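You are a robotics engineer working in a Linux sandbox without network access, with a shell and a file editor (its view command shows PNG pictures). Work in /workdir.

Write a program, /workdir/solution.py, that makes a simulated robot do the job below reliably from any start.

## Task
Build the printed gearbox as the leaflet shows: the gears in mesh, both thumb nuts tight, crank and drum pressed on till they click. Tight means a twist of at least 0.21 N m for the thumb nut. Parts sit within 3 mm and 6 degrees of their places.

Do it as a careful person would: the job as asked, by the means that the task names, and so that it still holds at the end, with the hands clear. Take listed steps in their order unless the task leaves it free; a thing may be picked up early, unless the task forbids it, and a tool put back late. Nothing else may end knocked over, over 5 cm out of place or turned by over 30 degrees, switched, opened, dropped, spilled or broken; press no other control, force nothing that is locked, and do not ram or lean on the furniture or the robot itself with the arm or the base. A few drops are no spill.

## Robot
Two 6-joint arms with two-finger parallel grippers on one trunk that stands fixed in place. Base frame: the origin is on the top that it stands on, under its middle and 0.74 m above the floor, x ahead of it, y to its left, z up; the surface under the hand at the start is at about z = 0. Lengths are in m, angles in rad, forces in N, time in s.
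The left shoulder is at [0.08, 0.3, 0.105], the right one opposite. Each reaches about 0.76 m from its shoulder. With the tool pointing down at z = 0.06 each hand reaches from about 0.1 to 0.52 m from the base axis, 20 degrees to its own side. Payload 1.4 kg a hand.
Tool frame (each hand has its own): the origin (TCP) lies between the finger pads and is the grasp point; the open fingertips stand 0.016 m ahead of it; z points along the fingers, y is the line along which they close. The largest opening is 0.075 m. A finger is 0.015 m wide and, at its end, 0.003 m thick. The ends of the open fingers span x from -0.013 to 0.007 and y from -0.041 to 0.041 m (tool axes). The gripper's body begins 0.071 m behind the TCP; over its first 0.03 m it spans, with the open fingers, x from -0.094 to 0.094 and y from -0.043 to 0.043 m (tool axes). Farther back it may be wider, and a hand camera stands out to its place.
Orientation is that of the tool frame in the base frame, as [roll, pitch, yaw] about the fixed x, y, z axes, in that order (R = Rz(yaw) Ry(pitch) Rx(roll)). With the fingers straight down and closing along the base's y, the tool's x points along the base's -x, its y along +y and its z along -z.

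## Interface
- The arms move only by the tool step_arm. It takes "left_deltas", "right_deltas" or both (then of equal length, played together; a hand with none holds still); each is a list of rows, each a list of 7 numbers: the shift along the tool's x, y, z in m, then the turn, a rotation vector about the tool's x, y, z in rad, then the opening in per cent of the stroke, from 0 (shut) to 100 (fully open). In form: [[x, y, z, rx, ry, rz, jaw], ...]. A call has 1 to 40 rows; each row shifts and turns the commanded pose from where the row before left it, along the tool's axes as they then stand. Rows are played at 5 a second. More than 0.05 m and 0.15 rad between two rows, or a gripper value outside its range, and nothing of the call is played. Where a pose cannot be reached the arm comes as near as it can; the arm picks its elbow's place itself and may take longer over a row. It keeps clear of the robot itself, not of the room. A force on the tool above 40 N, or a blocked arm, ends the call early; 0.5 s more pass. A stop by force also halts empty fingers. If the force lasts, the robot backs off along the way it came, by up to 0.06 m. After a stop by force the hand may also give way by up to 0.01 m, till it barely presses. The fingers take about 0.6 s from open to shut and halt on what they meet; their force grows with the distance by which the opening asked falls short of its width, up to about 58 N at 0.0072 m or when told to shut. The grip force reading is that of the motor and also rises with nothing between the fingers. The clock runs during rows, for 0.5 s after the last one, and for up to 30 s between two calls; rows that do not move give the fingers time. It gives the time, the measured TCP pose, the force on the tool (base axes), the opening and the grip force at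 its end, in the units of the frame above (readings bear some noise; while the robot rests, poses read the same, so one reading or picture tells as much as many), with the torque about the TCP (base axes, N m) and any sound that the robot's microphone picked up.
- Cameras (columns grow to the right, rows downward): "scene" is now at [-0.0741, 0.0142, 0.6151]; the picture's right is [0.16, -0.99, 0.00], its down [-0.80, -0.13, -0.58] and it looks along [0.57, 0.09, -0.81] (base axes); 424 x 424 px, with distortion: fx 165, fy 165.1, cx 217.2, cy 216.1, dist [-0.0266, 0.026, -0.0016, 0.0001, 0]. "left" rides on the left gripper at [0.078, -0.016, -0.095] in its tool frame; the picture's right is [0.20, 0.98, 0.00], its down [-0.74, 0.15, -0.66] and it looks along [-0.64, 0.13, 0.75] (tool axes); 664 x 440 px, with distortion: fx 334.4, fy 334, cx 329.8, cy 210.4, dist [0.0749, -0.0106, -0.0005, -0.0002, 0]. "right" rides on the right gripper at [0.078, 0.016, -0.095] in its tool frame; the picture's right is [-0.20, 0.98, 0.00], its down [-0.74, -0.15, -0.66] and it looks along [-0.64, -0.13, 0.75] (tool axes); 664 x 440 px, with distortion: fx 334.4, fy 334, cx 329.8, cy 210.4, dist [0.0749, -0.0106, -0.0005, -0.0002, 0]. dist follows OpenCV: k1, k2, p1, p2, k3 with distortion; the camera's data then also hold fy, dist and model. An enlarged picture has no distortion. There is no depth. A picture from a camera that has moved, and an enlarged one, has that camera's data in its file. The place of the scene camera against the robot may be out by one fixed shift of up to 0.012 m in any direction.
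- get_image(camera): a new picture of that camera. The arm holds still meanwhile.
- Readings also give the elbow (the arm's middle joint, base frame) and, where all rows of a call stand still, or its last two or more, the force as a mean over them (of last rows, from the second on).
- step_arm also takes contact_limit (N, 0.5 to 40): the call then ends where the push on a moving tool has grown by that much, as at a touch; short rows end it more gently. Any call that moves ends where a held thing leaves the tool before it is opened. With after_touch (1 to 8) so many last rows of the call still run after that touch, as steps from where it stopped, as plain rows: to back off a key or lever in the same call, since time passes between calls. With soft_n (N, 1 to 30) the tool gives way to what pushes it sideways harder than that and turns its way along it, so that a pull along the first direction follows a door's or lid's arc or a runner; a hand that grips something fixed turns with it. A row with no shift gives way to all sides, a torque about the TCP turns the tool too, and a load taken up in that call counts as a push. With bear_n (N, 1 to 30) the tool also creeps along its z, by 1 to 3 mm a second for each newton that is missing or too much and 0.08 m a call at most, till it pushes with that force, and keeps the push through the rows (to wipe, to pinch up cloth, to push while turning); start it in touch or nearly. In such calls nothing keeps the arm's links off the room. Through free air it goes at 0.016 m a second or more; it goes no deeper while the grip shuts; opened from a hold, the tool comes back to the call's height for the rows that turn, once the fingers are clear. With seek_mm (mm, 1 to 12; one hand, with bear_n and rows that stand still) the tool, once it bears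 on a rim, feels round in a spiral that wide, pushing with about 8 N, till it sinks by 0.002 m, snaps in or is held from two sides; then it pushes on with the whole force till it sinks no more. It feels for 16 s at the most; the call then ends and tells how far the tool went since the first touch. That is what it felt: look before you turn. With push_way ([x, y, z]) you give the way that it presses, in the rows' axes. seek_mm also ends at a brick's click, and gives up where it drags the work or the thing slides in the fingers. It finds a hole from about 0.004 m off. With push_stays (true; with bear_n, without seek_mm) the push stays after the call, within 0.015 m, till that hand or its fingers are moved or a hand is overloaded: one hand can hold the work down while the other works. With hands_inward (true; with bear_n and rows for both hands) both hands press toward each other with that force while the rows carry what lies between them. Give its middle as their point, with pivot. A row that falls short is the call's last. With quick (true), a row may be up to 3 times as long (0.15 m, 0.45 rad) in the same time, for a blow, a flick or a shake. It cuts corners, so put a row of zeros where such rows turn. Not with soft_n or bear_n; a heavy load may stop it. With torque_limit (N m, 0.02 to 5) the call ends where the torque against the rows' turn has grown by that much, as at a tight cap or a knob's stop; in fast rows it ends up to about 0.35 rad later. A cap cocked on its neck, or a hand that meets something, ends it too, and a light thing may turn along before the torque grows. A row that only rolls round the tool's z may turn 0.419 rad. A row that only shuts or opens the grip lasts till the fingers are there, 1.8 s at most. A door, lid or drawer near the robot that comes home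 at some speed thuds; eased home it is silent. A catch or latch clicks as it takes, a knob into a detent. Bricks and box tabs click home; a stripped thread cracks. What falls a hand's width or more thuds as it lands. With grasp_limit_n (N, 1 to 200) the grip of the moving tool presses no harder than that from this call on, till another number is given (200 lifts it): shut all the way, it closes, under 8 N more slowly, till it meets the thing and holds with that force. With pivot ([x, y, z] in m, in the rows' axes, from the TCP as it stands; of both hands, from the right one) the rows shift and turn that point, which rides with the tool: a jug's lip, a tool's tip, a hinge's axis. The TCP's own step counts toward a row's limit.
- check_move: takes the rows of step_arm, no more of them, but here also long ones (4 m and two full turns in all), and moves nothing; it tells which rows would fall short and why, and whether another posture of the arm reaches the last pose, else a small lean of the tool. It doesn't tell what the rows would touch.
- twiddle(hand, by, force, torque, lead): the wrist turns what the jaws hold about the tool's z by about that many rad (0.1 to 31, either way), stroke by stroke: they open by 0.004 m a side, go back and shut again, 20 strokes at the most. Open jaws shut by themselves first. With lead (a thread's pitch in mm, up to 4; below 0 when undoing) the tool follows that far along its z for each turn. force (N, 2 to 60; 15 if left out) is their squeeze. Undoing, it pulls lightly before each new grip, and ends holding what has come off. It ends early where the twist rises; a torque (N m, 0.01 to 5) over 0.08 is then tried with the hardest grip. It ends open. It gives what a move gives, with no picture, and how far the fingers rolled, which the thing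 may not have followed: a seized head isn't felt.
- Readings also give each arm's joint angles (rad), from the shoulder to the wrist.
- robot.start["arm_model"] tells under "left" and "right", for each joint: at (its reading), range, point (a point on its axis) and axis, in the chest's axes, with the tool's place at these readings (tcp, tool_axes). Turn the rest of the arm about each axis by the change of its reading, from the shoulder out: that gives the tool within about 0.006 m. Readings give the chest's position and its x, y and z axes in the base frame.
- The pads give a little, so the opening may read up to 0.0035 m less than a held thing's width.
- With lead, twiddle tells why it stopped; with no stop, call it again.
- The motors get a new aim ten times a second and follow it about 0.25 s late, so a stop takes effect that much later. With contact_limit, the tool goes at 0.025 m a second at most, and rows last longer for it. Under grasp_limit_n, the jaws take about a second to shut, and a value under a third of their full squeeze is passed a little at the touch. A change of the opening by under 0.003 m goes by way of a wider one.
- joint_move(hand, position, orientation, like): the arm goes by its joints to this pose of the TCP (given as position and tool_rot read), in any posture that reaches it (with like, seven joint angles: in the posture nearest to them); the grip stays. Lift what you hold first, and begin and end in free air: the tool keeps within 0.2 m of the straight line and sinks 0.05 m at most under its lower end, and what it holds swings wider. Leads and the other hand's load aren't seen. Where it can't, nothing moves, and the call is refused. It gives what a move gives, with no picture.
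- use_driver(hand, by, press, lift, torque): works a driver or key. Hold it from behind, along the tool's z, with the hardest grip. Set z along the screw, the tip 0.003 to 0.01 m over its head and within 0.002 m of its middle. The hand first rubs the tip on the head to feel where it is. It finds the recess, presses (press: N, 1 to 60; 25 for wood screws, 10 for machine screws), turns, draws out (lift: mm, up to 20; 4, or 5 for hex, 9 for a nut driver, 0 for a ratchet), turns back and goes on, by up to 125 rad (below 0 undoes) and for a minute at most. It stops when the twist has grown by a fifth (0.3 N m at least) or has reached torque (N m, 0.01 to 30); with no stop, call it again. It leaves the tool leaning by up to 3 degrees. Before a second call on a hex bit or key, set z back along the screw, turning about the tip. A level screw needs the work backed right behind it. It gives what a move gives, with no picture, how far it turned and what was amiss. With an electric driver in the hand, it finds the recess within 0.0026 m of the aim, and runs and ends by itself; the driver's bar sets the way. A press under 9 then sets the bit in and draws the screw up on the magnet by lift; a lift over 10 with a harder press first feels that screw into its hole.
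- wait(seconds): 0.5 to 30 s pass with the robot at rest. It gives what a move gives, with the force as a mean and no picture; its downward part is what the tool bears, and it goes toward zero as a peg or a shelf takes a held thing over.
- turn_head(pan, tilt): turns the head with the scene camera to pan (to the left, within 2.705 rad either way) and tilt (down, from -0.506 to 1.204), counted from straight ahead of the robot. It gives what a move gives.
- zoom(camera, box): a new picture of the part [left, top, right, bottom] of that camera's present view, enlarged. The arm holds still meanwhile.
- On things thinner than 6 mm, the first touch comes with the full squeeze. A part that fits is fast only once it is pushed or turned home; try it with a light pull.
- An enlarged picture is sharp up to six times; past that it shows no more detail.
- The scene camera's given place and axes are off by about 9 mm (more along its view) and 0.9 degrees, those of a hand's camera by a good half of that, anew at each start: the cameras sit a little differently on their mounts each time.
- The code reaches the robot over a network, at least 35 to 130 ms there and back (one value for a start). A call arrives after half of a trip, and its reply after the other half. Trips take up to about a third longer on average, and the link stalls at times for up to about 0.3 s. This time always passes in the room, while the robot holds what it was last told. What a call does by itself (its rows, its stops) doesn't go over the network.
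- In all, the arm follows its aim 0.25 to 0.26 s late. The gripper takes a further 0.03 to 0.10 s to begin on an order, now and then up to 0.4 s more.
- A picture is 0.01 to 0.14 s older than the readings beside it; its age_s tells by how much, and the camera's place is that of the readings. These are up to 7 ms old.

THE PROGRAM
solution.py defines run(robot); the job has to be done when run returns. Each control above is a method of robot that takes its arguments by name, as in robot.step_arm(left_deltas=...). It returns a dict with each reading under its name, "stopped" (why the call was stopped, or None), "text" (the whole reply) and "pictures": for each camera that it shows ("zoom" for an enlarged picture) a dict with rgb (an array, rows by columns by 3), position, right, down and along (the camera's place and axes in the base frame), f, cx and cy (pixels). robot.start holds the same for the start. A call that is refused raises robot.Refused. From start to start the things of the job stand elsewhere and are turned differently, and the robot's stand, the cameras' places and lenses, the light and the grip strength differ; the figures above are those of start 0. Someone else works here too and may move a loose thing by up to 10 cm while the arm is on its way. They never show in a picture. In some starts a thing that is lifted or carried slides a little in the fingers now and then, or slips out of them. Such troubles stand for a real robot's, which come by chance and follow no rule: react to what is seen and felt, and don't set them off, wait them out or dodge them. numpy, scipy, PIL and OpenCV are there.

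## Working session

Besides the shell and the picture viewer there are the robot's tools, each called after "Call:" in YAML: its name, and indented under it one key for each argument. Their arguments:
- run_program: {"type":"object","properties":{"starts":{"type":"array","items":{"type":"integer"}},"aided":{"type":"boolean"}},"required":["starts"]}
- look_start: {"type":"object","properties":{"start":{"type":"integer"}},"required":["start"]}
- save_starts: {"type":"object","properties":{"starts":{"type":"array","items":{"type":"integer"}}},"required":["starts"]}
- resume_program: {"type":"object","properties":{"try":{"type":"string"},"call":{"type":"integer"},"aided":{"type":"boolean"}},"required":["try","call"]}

Start 0 reads:
t: 0.0
left_position: [0.3993, 0.2961, 0.1305]
left_tool_rot: [-3.131, 0.007, -3.135]
left_wrist_force: [-0.1, -0.5, -0.8]
left_torque: [-0.01, 0.0, 0.01]
left_finger_gap: 0.0749
left_gripper_force: 0.0
left_joint angles: [0.005, 0.433, 0.0, 1.274, 1.428, 1.56, 0.012]
left_elbow: [0.1905, 0.2983, 0.3458]
right_position: [0.3994, -0.2971, 0.1307]
right_tool_rot: [3.134, 0.007, 3.133]
right_wrist_force: [-0.8, 1.0, -0.7]
right_torque: [0.02, 0.02, -0.01]
right_finger_gap: 0.075
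right_gripper_force: 0.1
right_joint angles: [0.003, 0.435, 0.0, 1.271, 1.429, 1.564, 0.012]
right_elbow: [0.1902, -0.2969, 0.3415]
chest position: [-0.0001, -0.0, 0.1049]
chest axes: [[1.0, 0.0, 0.0], [0.0, 1.0, 0.0], [0.0, 0.0, 1.0]]
head pan, tilt: [0.164, 0.951]
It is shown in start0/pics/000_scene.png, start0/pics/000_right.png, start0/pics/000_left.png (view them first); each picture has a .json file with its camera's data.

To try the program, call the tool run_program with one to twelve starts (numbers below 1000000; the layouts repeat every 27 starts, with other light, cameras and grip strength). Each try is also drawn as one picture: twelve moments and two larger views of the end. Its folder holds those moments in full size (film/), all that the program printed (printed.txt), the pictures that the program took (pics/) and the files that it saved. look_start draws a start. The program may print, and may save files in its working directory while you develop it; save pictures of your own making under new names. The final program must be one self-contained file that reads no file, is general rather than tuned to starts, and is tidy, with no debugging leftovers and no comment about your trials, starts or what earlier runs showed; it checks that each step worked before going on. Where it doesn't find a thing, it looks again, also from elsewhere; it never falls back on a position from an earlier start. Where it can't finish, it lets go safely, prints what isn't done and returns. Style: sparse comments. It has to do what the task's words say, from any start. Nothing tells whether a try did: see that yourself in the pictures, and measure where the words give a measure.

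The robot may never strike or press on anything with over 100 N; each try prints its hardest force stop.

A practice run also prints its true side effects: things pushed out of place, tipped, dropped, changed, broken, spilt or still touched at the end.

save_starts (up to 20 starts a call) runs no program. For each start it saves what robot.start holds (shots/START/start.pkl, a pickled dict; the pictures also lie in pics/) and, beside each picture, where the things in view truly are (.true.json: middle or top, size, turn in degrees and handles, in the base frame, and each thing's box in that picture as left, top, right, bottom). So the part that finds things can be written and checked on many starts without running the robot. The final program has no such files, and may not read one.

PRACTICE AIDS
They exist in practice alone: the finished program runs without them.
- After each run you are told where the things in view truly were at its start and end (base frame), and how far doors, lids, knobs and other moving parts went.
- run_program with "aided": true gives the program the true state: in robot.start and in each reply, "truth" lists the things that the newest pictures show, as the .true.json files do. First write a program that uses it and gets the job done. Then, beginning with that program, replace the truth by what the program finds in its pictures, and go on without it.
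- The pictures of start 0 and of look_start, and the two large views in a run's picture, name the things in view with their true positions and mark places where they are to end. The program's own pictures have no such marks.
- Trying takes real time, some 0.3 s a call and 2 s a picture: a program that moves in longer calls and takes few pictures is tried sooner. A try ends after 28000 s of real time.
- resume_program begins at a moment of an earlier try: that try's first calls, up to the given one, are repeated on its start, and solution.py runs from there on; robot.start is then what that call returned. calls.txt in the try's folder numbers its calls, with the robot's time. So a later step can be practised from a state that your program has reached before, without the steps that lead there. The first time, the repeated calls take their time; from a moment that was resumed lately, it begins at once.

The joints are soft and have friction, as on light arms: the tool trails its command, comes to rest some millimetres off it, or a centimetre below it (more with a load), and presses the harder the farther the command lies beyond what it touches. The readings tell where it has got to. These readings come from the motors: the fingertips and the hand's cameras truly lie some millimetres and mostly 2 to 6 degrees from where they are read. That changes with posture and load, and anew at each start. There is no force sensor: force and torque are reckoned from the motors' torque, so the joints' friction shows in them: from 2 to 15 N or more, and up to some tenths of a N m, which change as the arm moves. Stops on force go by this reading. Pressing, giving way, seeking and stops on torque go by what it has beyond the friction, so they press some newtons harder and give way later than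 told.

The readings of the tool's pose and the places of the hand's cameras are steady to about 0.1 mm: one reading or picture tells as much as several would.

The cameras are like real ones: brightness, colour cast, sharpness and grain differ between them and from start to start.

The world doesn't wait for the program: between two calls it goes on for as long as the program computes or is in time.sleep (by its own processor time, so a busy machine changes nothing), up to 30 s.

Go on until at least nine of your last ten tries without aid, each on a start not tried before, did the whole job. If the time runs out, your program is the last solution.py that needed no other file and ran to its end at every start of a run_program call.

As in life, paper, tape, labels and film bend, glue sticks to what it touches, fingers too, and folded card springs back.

```bash
cd /workdir; ls -laR . | head -50; nproc; free -g; python3 -c "import cv2, scipy, numpy; print(cv2.__version__, scipy.__version__, numpy.__version__)"; for f in start0/pics/*.json; do echo $f; cat $f; echo; done
```

```text
.:
total 16
drwxr-xr-x  4 agent agent 4096 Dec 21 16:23 .
drwxr-xr-x 22 root  root  4096 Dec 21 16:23 ..
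drwxr-xr-x  2 agent agent 4096 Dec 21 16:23 pics
drwxr-xr-x  3 agent agent 4096 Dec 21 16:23 start0

./pics:
total 8
drwxr-xr-x 2 agent agent 4096 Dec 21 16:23 .
drwxr-xr-x 4 agent agent 4096 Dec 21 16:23 ..

./start0:
total 12
drwxr-xr-x 3 agent agent 4096 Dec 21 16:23 .
drwxr-xr-x 4 agent agent 4096 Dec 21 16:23 ..
drwxr-xr-x 2 agent agent 4096 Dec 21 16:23 pics

./start0/pics:
total 908
drwxr-xr-x 2 agent agent   4096 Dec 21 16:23 .
drwxr-xr-x 3 agent agent   4096 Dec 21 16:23 ..
-rw-r--r-- 1 agent agent    278 Jan  1  1970 000_left.json
-rw-r--r-- 1 agent agent 345723 Jan  1  1970 000_left.png
-rw-r--r-- 1 agent agent    278 Jan  1  1970 000_right.json
-rw-r--r-- 1 agent agent 321378 Jan  1  1970 000_right.png
-rw-r--r-- 1 agent agent    277 Jan  1  1970 000_scene.json
-rw-r--r-- 1 agent agent 236297 Jan  1  1970 000_scene.png
2
               total        used        free      shared  buff/cache   available
Mem:               3           0           3           0           0           3
Swap:              0           0           0
4.12.0 1.16.1 2.3.5
start0/pics/000_left.json
{"position": [0.3209, 0.2806, 0.2259], "right": [-0.2104, 0.9775, -0.0124], "down": [0.7323, 0.166, 0.6604], "along": [0.6477, 0.1299, -0.7508], "f": 334.4, "cx": 329.8, "cy": 210.4, "fy": 334.0, "dist": [0.0749, -0.0106, -0.0005, -0.0002, 0], "model": "radial", "age_s": 0.093}
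start0/pics/000_right.json
{"position": [0.3205, -0.2811, 0.2249], "right": [0.2104, 0.9775, 0.0078], "down": [0.7332, -0.163, 0.6602], "along": [0.6466, -0.1332, -0.751], "f": 334.4, "cx": 329.8, "cy": 210.4, "fy": 334.0, "dist": [0.0749, -0.0106, -0.0005, -0.0002, 0], "model": "radial", "age_s": 0.114}
start0/pics/000_scene.json
{"position": [-0.0741, 0.0142, 0.6151], "right": [0.1626, -0.9867, 0.0], "down": [-0.8029, -0.1323, -0.5812], "along": [0.5735, 0.0945, -0.8138], "f": 165.0, "cx": 217.2, "cy": 216.1, "fy": 165.1, "dist": [-0.0266, 0.026, -0.0016, 0.0001, 0], "model": "radial", "age_s": 0.123}
```

View /workdir/start0/pics/000_scene.png

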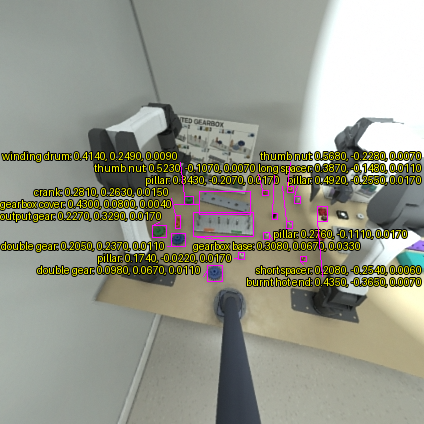

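View /workdir/start0/pics/000_right.png

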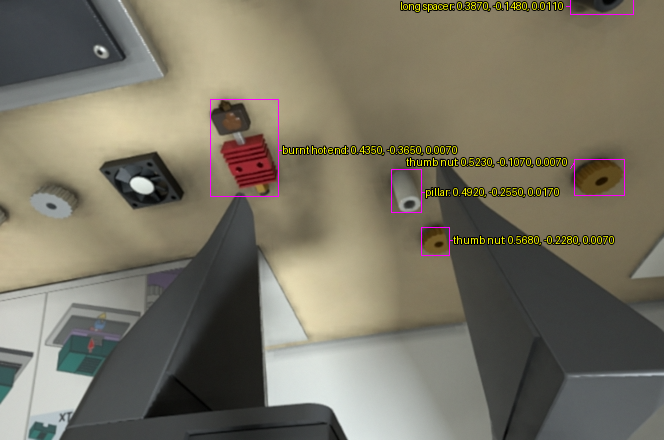

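View /workdir/start0/pics/000_left.png

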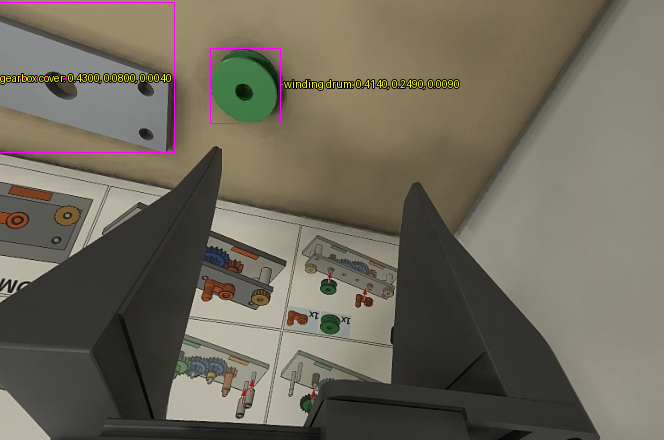

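Call:
look_start:
  start: 0

```text
t: 0.0
left_position: [0.3993, 0.2961, 0.1305]
left_tool_rot: [-3.131, 0.007, -3.135]
left_wrist_force: [-0.1, -0.5, -0.8]
left_torque: [-0.01, 0.0, 0.01]
left_finger_gap: 0.0749
left_gripper_force: 0.0
left_joint angles: [0.005, 0.433, 0.0, 1.274, 1.428, 1.56, 0.012]
left_elbow: [0.1905, 0.2983, 0.3458]
right_position: [0.3994, -0.2971, 0.1307]
right_tool_rot: [3.134, 0.007, 3.133]
right_wrist_force: [-0.8, 1.0, -0.7]
right_torque: [0.02, 0.02, -0.01]
right_finger_gap: 0.075
right_gripper_force: 0.1
right_joint angles: [0.003, 0.435, 0.0, 1.271, 1.429, 1.564, 0.012]
right_elbow: [0.1902, -0.2969, 0.3415]
chest position: [-0.0001, -0.0, 0.1049]
chest axes: [[1.0, 0.0, 0.0], [0.0, 1.0, 0.0], [0.0, 0.0, 1.0]]
head pan, tilt: [0.164, 0.951]
pictures: runs/001_start0/pics/000_scene.png, runs/001_start0/pics/000_right.png, runs/001_start0/pics/000_left.png
```

Call:
save_starts:
  starts: [0,1,2,3,4,5,6,7,8,9,10,11,12,13]

```text
shots/0: start.pkl, pics/000_scene.true.json, pics/000_right.true.json, pics/000_left.true.json
shots/1: start.pkl, pics/000_scene.true.json, pics/000_right.true.json, pics/000_left.true.json
shots/2: start.pkl, pics/000_scene.true.json, pics/000_right.true.json, pics/000_left.true.json
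shots/3: start.pkl, pics/000_scene.true.json, pics/000_right.true.json, pics/000_left.true.json
shots/4: start.pkl, pics/000_scene.true.json, pics/000_right.true.json, pics/000_left.true.json
shots/5: start.pkl, pics/000_scene.true.json, pics/000_right.true.json, pics/000_left.true.json
shots/6: start.pkl, pics/000_scene.true.json, pics/000_right.true.json, pics/000_left.true.json
shots/7: start.pkl, pics/000_scene.true.json, pics/000_right.true.json, pics/000_left.true.json
shots/8: start.pkl, pics/000_scene.true.json, pics/000_right.true.json, pics/000_left.true.json
shots/9: start.pkl, pics/000_scene.true.json, pics/000_right.true.json, pics/000_left.true.json
shots/10: start.pkl, pics/000_scene.true.json, pics/000_right.true.json, pics/000_left.true.json
shots/11: start.pkl, pics/000_scene.true.json, pics/000_right.true.json, pics/000_left.true.json
shots/12: start.pkl, pics/000_scene.true.json, pics/000_right.true.json, pics/000_left.true.json
shots/13: start.pkl, pics/000_scene.true.json, pics/000_right.true.json, pics/000_left.true.json
```

```bash
cd /workdir; cat shots/0/pics/000_scene.true.json; echo; ls -R shots/0 runs; python3 -c "
import pickle
d=pickle.load(open('shots/0/start.pkl','rb'))
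for k,v in d.items():
    if k=='pictures':
        for c,p in v.items(): print(c,{a:(b if a!='rgb' else b.shape) for a,b in p.items()})
    else: print(k,repr(v))
"
```

```text
{"time_s": 0.0, "things": [{"name": "gearbox base", "centre": [0.308, 0.067, 0.033], "size": [0.25, 0.09, 0.066], "yaw": -85.0, "tilt": 0, "foot_top_z": [0.0, 0.066], "box": [193, 212, 253, 236]}, {"name": "pillar", "centre": [0.174, -0.022, 0.017], "size": [0.016, 0.016, 0.034], "yaw": 95.0, "tilt": 0, "foot_top_z": [0.0, 0.034], "box": [238, 252, 244, 259]}, {"name": "pillar", "centre": [0.492, -0.255, 0.017], "size": [0.016, 0.016, 0.034], "yaw": 125.0, "tilt": 0, "foot_top_z": [0.0, 0.034], "box": [294, 196, 300, 203]}, {"name": "pillar", "centre": [0.276, -0.111, 0.017], "size": [0.016, 0.016, 0.034], "yaw": -2.0, "tilt": 0, "foot_top_z": [0.0, 0.034], "box": [263, 232, 269, 239]}, {"name": "pillar", "centre": [0.343, -0.207, 0.017], "size": [0.016, 0.016, 0.034], "yaw": 146.0, "tilt": 0, "foot_top_z": [0.0, 0.034], "box": [286, 221, 292, 228]}, {"name": "short spacer", "centre": [0.208, -0.254, 0.006], "size": [0.016, 0.016, 0.011], "yaw": 43.0, "tilt": 0, "foot_top_z": [0.0, 0.011], "box": [300, 256, 306, 261]}, {"name": "long spacer", "centre": [0.387, -0.148, 0.011], "size": [0.016, 0.016, 0.022], "yaw": 50.0, "tilt": 0, "foot_top_z": [0.0, 0.022], "box": [272, 213, 277, 219]}, {"name": "double gear", "centre": [0.205, 0.237, 0.011], "size": [0.054, 0.054, 0.022], "yaw": -8.0, "tilt": 0, "foot_top_z": [0.0, 0.022], "box": [171, 233, 185, 246]}, {"name": "double gear", "centre": [0.098, 0.067, 0.011], "size": [0.054, 0.054, 0.022], "yaw": 64.0, "tilt": 0, "foot_top_z": [0.0, 0.022], "box": [207, 265, 222, 281]}, {"name": "output gear", "centre": [0.227, 0.329, 0.017], "size": [0.054, 0.054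, 0.034], "yaw": -158.0, "tilt": 0, "foot_top_z": [0.0, 0.034], "box": [152, 225, 166, 237]}, {"name": "gearbox cover", "centre": [0.43, 0.08, 0.004], "size": [0.236, 0.056, 0.008], "yaw": 81.0, "tilt": 0, "foot_top_z": [0.0, 0.008], "box": [199, 191, 250, 214]}, {"name": "thumb nut", "centre": [0.568, -0.228, 0.007], "size": [0.028, 0.028, 0.014], "yaw": 61.0, "tilt": 0, "foot_top_z": [0.0, 0.014], "box": [287, 186, 293, 192]}, {"name": "thumb nut", "centre": [0.523, -0.107, 0.007], "size": [0.028, 0.028, 0.014], "yaw": -130.0, "tilt": 0, "foot_top_z": [0.0, 0.014], "box": [262, 190, 268, 195]}, {"name": "crank", "centre": [0.281, 0.263, 0.015], "size": [0.046, 0.022, 0.03], "yaw": 4.0, "tilt": 0, "foot_top_z": [0.0, 0.03], "box": [175, 215, 180, 228]}, {"name": "winding drum", "centre": [0.414, 0.249, 0.009], "size": [0.04, 0.04, 0.018], "yaw": 68.0, "tilt": 0, "foot_top_z": [0.0, 0.018], "box": [184, 196, 193, 204]}, {"name": "burnt hot end", "centre": [0.435, -0.365, 0.007], "size": [0.03, 0.079, 0.014], "yaw": -90.0, "tilt": 0, "foot_top_z": [0.0, 0.014], "box": [317, 206, 327, 221]}]}
runs:
001_start0

runs/001_start0:
pics

runs/001_start0/pics:
000_left.json
000_left.png
000_right.json
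000_right.png
000_scene.json
000_scene.png

shots/0:
pics
start.pkl

shots/0/pics:
000_left.json
000_left.png
000_left.true.json
000_right.json
000_right.png
000_right.true.json
000_scene.json
000_scene.png
000_scene.true.json
stopped None
text 't: 0.0\nleft_position: [0.3993, 0.2961, 0.1305]\nleft_tool_rot: [-3.131, 0.007, -3.135]\nleft_wrist_force: [-0.1, -0.5, -0.8]\nleft_torque: [-0.01, 0.0, 0.01]\nleft_finger_gap: 0.0749\nleft_gripper_force: 0.0\nleft_joint angles: [0.005, 0.433, 0.0, 1.274, 1.428, 1.56, 0.012]\nleft_elbow: [0.1905, 0.2983, 0.3458]\nright_position: [0.3994, -0.2971, 0.1307]\nright_tool_rot: [3.134, 0.007, 3.133]\nright_wrist_force: [-0.8, 1.0, -0.7]\nright_torque: [0.02, 0.02, -0.01]\nright_finger_gap: 0.075\nright_gripper_force: 0.1\nright_joint angles: [0.003, 0.435, 0.0, 1.271, 1.429, 1.564, 0.012]\nright_elbow: [0.1902, -0.2969, 0.3415]\nchest position: [-0.0001, -0.0, 0.1049]\nchest axes: [[1.0, 0.0, 0.0], [0.0, 1.0, 0.0], [0.0, 0.0, 1.0]]\nhead pan, tilt: [0.164, 0.951]'
t 0.0
left_position [0.3993, 0.2961, 0.1305]
left_tool_rot [-3.131, 0.007, -3.135]
left_wrist_force [-0.1, -0.5, -0.8]
left_torque [-0.01, 0.0, 0.01]
left_finger_gap 0.0749
left_gripper_force 0.0
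left_joint angles [0.005, 0.433, 0.0, 1.274, 1.428, 1.56, 0.012]
left_elbow [0.1905, 0.2983, 0.3458]
right_position [0.3994, -0.2971, 0.1307]
right_tool_rot [3.134, 0.007, 3.133]
right_wrist_force [-0.8, 1.0, -0.7]
right_torque [0.02, 0.02, -0.01]
right_finger_gap 0.075
right_gripper_force 0.1
right_joint angles [0.003, 0.435, 0.0, 1.271, 1.429, 1.564, 0.012]
right_elbow [0.1902, -0.2969, 0.3415]
chest position [-0.0001, -0.0, 0.1049]
chest axes [[1.0, 0.0, 0.0], [0.0, 1.0, 0.0], [0.0, 0.0, 1.0]]
head pan, tilt [0.164, 0.951]
scene {'position': array([-0.0741,  0.0142,  0.6151]), 'right': array([ 0.1626, -0.9867,  0.    ]), 'down': array([-0.8029, -0.1323, -0.5812]), 'along': array([ 0.5735,  0.0945, -0.8138]), 'f': 165.0, 'cx': 217.2, 'cy': 216.1, 'fy': 165.1, 'dist': array([-0.0266,  0.026 , -0.0016,  0.0001,  0.    ]), 'model': 'radial', 'age_s': 0.123, 'rgb': (424, 424, 3)}
right {'position': array([ 0.3205, -0.2811,  0.2249]), 'right': array([0.2104, 0.9775, 0.0078]), 'down': array([ 0.7332, -0.163 ,  0.6602]), 'along': array([ 0.6466, -0.1332, -0.751 ]), 'f': 334.4, 'cx': 329.8, 'cy': 210.4, 'fy': 334.0, 'dist': array([ 0.0749, -0.0106, -0.0005, -0.0002,  0.    ]), 'model': 'radial', 'age_s': 0.114, 'rgb': (440, 664, 3)}
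left {'position': array([0.3209, 0.2806, 0.2259]), 'right': array([-0.2104,  0.9775, -0.0124]), 'down': array([0.7323, 0.166 , 0.6604]), 'along': array([ 0.6477,  0.1299, -0.7508]), 'f': 334.4, 'cx': 329.8, 'cy': 210.4, 'fy': 334.0, 'dist': array([ 0.0749, -0.0106, -0.0005, -0.0002,  0.    ]), 'model': 'radial', 'age_s': 0.093, 'rgb': (440, 664, 3)}
arm_model {'left': {'at': [0.00436, 0.43232, 0.0, 1.27392, 1.42733, 1.5598, 0.01187], 'range': [[-2.58309, 3.01942], [-1.53589, 2.05949], [0.0, 0.0], [0.03491, 3.05433], [-1.53589, 1.53589], [0.03491, 3.10669], [-2.05949, 2.05949]], 'point': [[0.06, 0.3, -0.0409], [0.08, 0.2999, 0.0], [0.08, 0.2999, 0.0], [0.1906, 0.2994, 0.2397], [0.4415, 0.2983, 0.2661], [0.4816, 0.2981, 0.1924], [0.4423, 0.2979, 0.1568]], 'axis': [[0.0, 0.0, -1.0], [0.0044, 1.0, 0.0], [0.0, 0.0, 0.0], [0.0044, 1.0, 0.0], [0.0044, 1.0, 0.0], [1.0, -0.0044, 0.0079], [-0.0078, 0.0111, 0.9999]], 'slides': [False, False, False, False, False, False, False], 'tcp': [0.3994, 0.2961, 0.0255], 'tool_axes': [[-0.9999, -0.0075, -0.0078], [-0.0074, 0.9999, -0.0111], [0.0078, -0.0111, -0.9999]]}, 'right': {'at': [0.00367, 0.43459, 0.0, 1.2706, 1.43012, 1.56399, 0.01204], 'range': [[-2.58309, 3.01942], [-1.53589, 2.05949], [0.0, 0.0], [0.03491, 3.05433], [-1.53589, 1.53589], [0.03491, 3.10669], [-2.05949, 2.05949]], 'point': [[0.06, -0.3, -0.0409], [0.08, -0.2999, 0.0], [0.08, -0.2999, 0.0], [0.1911, -0.2995, 0.2395], [0.442, -0.2986, 0.2661], [0.4819, -0.2984, 0.1924], [0.4427, -0.2983, 0.1568]], 'axis': [[0.0, 0.0, 1.0], [-0.0037, 1.0, 0.0], [0.0, 0.0, 0.0], [-0.0037, 1.0, 0.0], [-0.0037, 1.0, 0.0], [-1.0, -0.0037, -0.0064], [0.0064, 0.0069, -1.0]], 'slides': [False, False, False, False, False, False, False], 'tcp': [0.3995, -0.2971, 0.0256], 'tool_axes': [[-0.9999, 0.0084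, -0.0063], [0.0083, 0.9999, 0.0069], [0.0064, 0.0069, -1.0]]}}
```

```bash
cd /workdir; cat > solution.py <<'EOF'
import numpy as np
from PIL import Image
def run(robot):
    def z(cam, box, name):
        r = robot.zoom(camera=cam, box=box)
        p = r['pictures']['zoom']
        print(name, p['rgb'].shape, {k: v for k, v in p.items() if k != 'rgb'})
        print(r['text'])
    z('scene', [170, 100, 270, 180], 'leaf')
    z('scene', [170, 110, 220, 170], 'leafL')
    z('scene', [210, 110, 265, 170], 'leafR')
    z('scene', [140, 170, 330, 290], 'all')
    z('scene', [185, 180, 265, 245], 'base')
    z('scene', [145, 190, 215, 255], 'gears')
    z('scene', [255, 175, 335, 265], 'small')
    z('left', [0, 150, 450, 440], 'lleaf')
EOF
```

```text
(no output)
```

Call:
run_program:
  starts: [0]

```text
start 0: the program ran to its end; ended at 1 s after 8 calls; force stops 0; side effects: none; picture: runs/003_start0/film.png
truly, at the start (base frame, m): gearbox base middle [0.308, 0.067, 0.033], turned -85.0 degrees; pillar middle [0.174, -0.022, 0.017], turned 95.0 degrees; pillar middle [0.492, -0.255, 0.017], turned 125.0 degrees; pillar middle [0.276, -0.111, 0.017], turned -2.0 degrees; pillar middle [0.343, -0.207, 0.017], turned 146.0 degrees; short spacer middle [0.208, -0.254, 0.006], turned 43.0 degrees; long spacer middle [0.387, -0.148, 0.011], turned 50.0 degrees; double gear middle [0.205, 0.237, 0.011], turned -8.0 degrees; double gear middle [0.098, 0.067, 0.011], turned 64.0 degrees; output gear middle [0.227, 0.329, 0.017], turned -158.0 degrees; gearbox cover middle [0.43, 0.08, 0.004], turned 81.0 degrees; thumb nut middle [0.568, -0.228, 0.007], turned 61.0 degrees; thumb nut middle [0.523, -0.107, 0.007], turned -130.0 degrees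; crank middle [0.281, 0.263, 0.015], turned 4.0 degrees; winding drum middle [0.414, 0.249, 0.009], turned 68.0 degrees; burnt hot end middle [0.435, -0.365, 0.007], turned -90.0 degrees
truly, at the end (base frame, m): gearbox base middle [0.308, 0.067, 0.033], turned -85.0 degrees; pillar middle [0.174, -0.022, 0.017], turned 95.0 degrees; pillar middle [0.492, -0.255, 0.017], turned 125.0 degrees; pillar middle [0.276, -0.111, 0.017], turned -2.0 degrees; pillar middle [0.343, -0.207, 0.017], turned 146.0 degrees; short spacer middle [0.208, -0.254, 0.006], turned 43.0 degrees; long spacer middle [0.387, -0.148, 0.011], turned 50.0 degrees; double gear middle [0.205, 0.237, 0.011], turned -8.0 degrees; double gear middle [0.098, 0.067, 0.011], turned 64.0 degrees; output gear middle [0.227, 0.329, 0.017], turned -158.0 degrees; gearbox cover middle [0.43, 0.08, 0.004], turned 81.0 degrees; thumb nut middle [0.568, -0.228, 0.007], turned 61.0 degrees; thumb nut middle [0.523, -0.107, 0.007], turned -130.0 degrees; crank middle [0.281, 0.263, 0.015], turned 4.0 degrees; winding drum middle [0.414, 0.249, 0.009], turned 68.0 degrees; burnt hot end middle [0.435, -0.365, 0.007], turned -90.0 degrees
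leaf (424, 424, 3) {'position': array([-0.0741,  0.0142,  0.6151]), 'right': array([ 0.1626, -0.9867,  0.    ]), 'down': array([-0.8029, -0.1323, -0.5812]), 'along': array([ 0.5735,  0.0945, -0.8138]), 'f': 696.7, 'cx': 200.1, 'cy': 533.9, 'age_s': 0.11}
4.22 times; it has an f, cx and cy of its own
leafL (424, 424, 3) {'position': array([-0.0741,  0.0142,  0.6151]), 'right': array([ 0.1626, -0.9867,  0.    ]), 'down': array([-0.8029, -0.1323, -0.5812]), 'along': array([ 0.5735,  0.0945, -0.8138]), 'f': 1160.3, 'cx': 368.8, 'cy': 748.1, 'age_s': 0.103}
7.03 times; it has an f, cx and cy of its own
leafR (424, 424, 3) {'position': array([-0.0741,  0.0142,  0.6151]), 'right': array([ 0.1626, -0.9867,  0.    ]), 'down': array([-0.8029, -0.1323, -0.5812]), 'along': array([ 0.5735,  0.0945, -0.8138]), 'f': 1160.3, 'cx': 68.6, 'cy': 748.1, 'age_s': 0.109}
7.03 times; it has an f, cx and cy of its own
all (424, 424, 3) {'position': array([-0.0741,  0.0142,  0.6151]), 'right': array([ 0.1626, -0.9867,  0.    ]), 'down': array([-0.8029, -0.1323, -0.5812]), 'along': array([ 0.5735,  0.0945, -0.8138]), 'f': 365.4, 'cx': 172.3, 'cy': 180.5, 'age_s': 0.116}
2.21 times; it has an f, cx and cy of its own
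base (424, 424, 3) {'position': array([-0.0741,  0.0142,  0.6151]), 'right': array([ 0.1626, -0.9867,  0.    ]), 'down': array([-0.8029, -0.1323, -0.5812]), 'along': array([ 0.5735,  0.0945, -0.8138]), 'f': 872.9, 'cx': 170.5, 'cy': 230.5, 'age_s': 0.122}
5.29 times; it has an f, cx and cy of its own
gears (424, 424, 3) {'position': array([-0.0741,  0.0142,  0.6151]), 'right': array([ 0.1626, -0.9867,  0.    ]), 'down': array([-0.8029, -0.1323, -0.5812]), 'along': array([ 0.5735,  0.0945, -0.8138]), 'f': 994.0, 'cx': 437.2, 'cy': 172.9, 'age_s': 0.105}
6.02 times; it has an f, cx and cy of its own
small (424, 424, 3) {'position': array([-0.0741,  0.0142,  0.6151]), 'right': array([ 0.1626, -0.9867,  0.    ]), 'down': array([-0.8029, -0.1323, -0.5812]), 'along': array([ 0.5735,  0.0945, -0.8138]), 'f': 772.5, 'cx': -154.3, 'cy': 192.7, 'age_s': 0.112}
4.68 times; it has an f, cx and cy of its own
lleaf (441, 664, 3) {'position': array([0.3209, 0.2804, 0.226 ]), 'right': array([-0.2101,  0.9776, -0.0128]), 'down': array([0.7321, 0.166 , 0.6606]), 'along': array([ 0.648 ,  0.1294, -0.7507]), 'f': 516.2, 'cx': 480.5, 'cy': 95.1, 'age_s': 0.098}
1.54 times; it has an f, cx and cy of its own
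```

```bash
cd /workdir; ls runs/003_start0 runs/003_start0/*; cat runs/003_start0/calls.txt; cat > montage.py <<'EOF'
import sys
from PIL import Image, ImageDraw
def montage(files, out, cols=2, scale=1.0, rot=False):
    ims=[Image.open(f).convert('RGB') for f in files]
    if rot: ims=[i.rotate(180) for i in ims]
    ims=[i.resize((int(i.width*scale),int(i.height*scale)),Image.LANCZOS) for i in ims]
    w=max(i.width for i in ims);h=max(i.height for i in ims)
    rows=(len(ims)+cols-1)//cols
    M=Image.new('RGB',(w*cols,h*rows))
    for k,i in enumerate(ims):
        d=ImageDraw.Draw(i); d.text((3,3),files[k].split('/')[-1] if 'shots' not in files[k] else files[k],fill=(255,255,0))
        M.paste(i,((k%cols)*w,(k//cols)*h))
    M.save(out)
if __name__=='__main__':
    out=sys.argv[1];cols=int(sys.argv[2]);scale=float(sys.argv[3])
    montage(sys.argv[4:],out,cols,scale)
EOF
python3 montage.py pics/a.png 2 1.8 runs/003_start0/pics/00[1-4]*.png;python3 montage.py pics/b.png 2 1.6 runs/003_start0/pics/00[5-8]*.png
```

```text
runs/003_start0/calls.txt
runs/003_start0/film.png
runs/003_start0/printed.txt
runs/003_start0/solution.py

runs/003_start0:
calls.txt
film
film.png
pics
printed.txt
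solution.py

runs/003_start0/film:
00_0s.png
01_0s.png
02_0s.png
03_0s.png
04_0s.png
05_0s.png
06_1s.png
07_1s.png
08_1s.png
09_1s.png
10_1s.png
11_1s.png

runs/003_start0/pics:
000_left.json
000_left.png
000_right.json
000_right.png
000_scene.json
000_scene.png
001_zoom.json
001_zoom.png
002_zoom.json
002_zoom.png
003_zoom.json
003_zoom.png
004_zoom.json
004_zoom.png
005_zoom.json
005_zoom.png
006_zoom.json
006_zoom.png
007_zoom.json
007_zoom.png
008_zoom.json
008_zoom.png
1 0.1 s zoom
2 0.3 s zoom
3 0.4 s zoom
4 0.6 s zoom
5 0.7 s zoom
6 0.8 s zoom
7 1.0 s zoom
8 1.1 s zoom
```

View /workdir/pics/a.png

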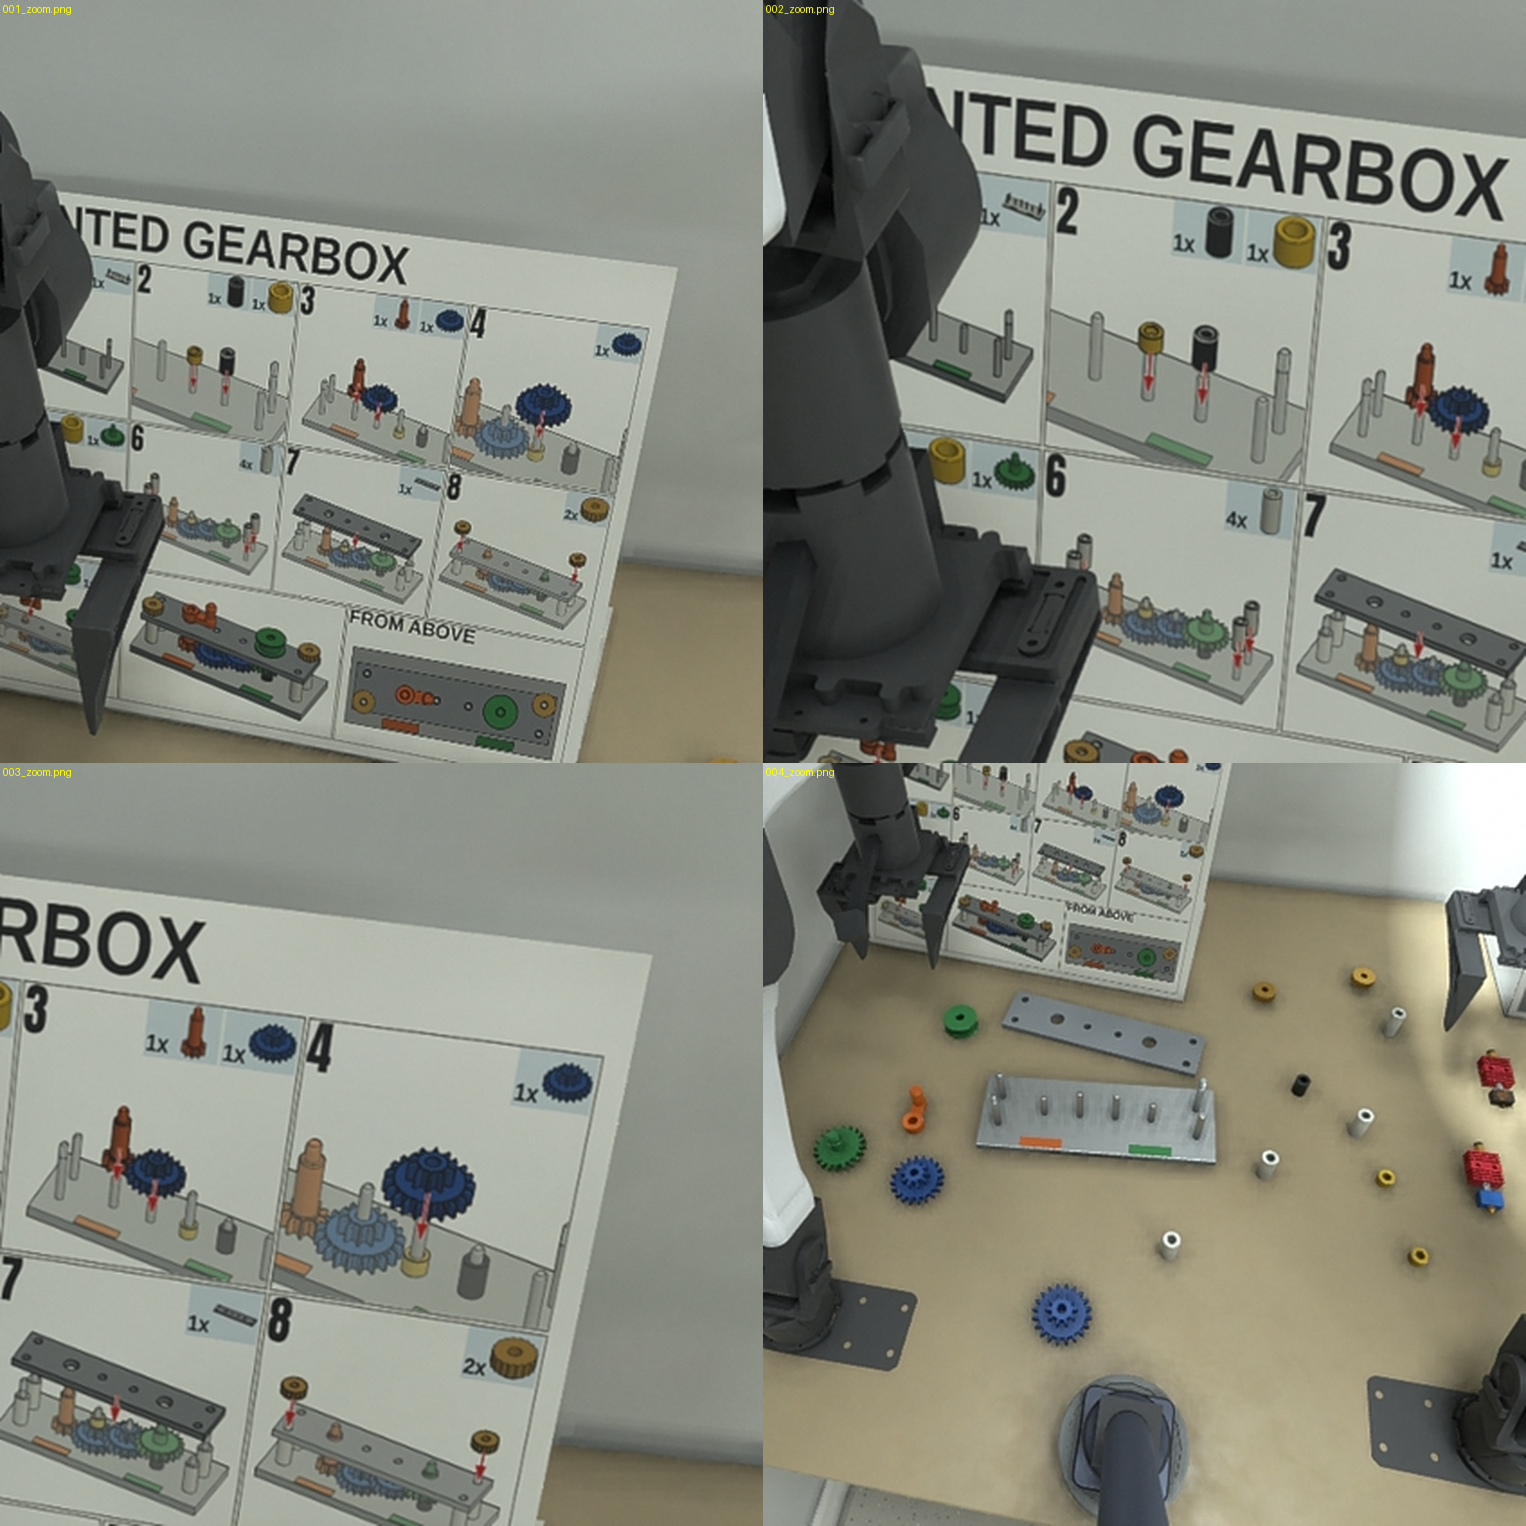

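View /workdir/pics/b.png

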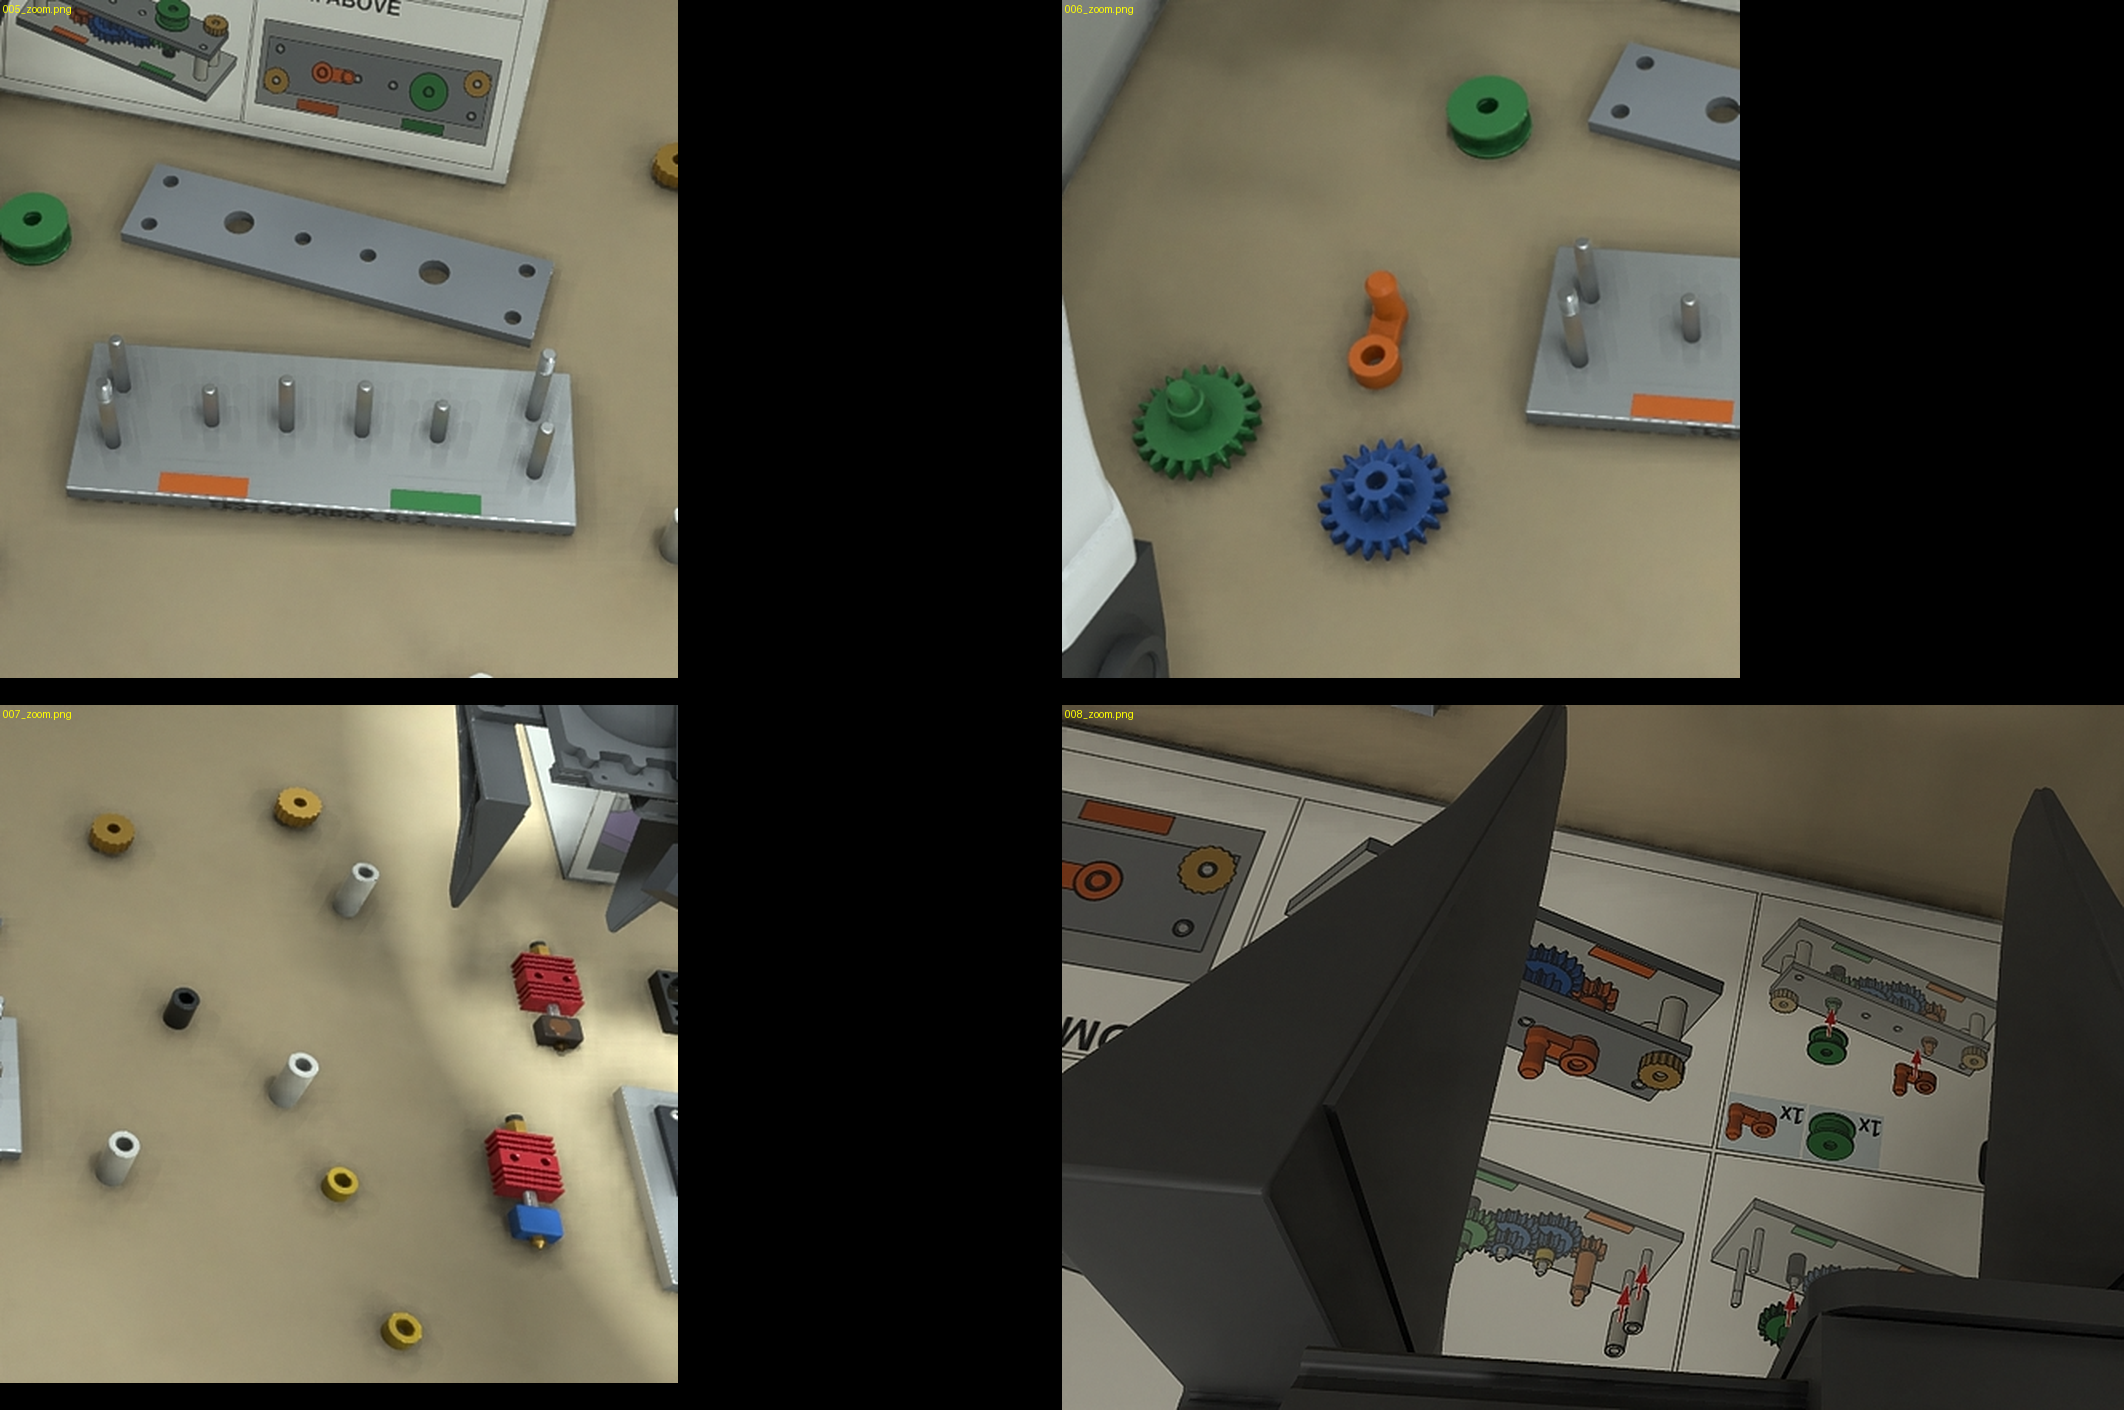

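Call:
save_starts:
  starts: [14,15,16]

```text
shots/14: start.pkl, pics/000_scene.true.json, pics/000_right.true.json, pics/000_left.true.json
shots/15: start.pkl, pics/000_scene.true.json, pics/000_right.true.json, pics/000_left.true.json
shots/16: start.pkl, pics/000_scene.true.json, pics/000_right.true.json, pics/000_left.true.json
```

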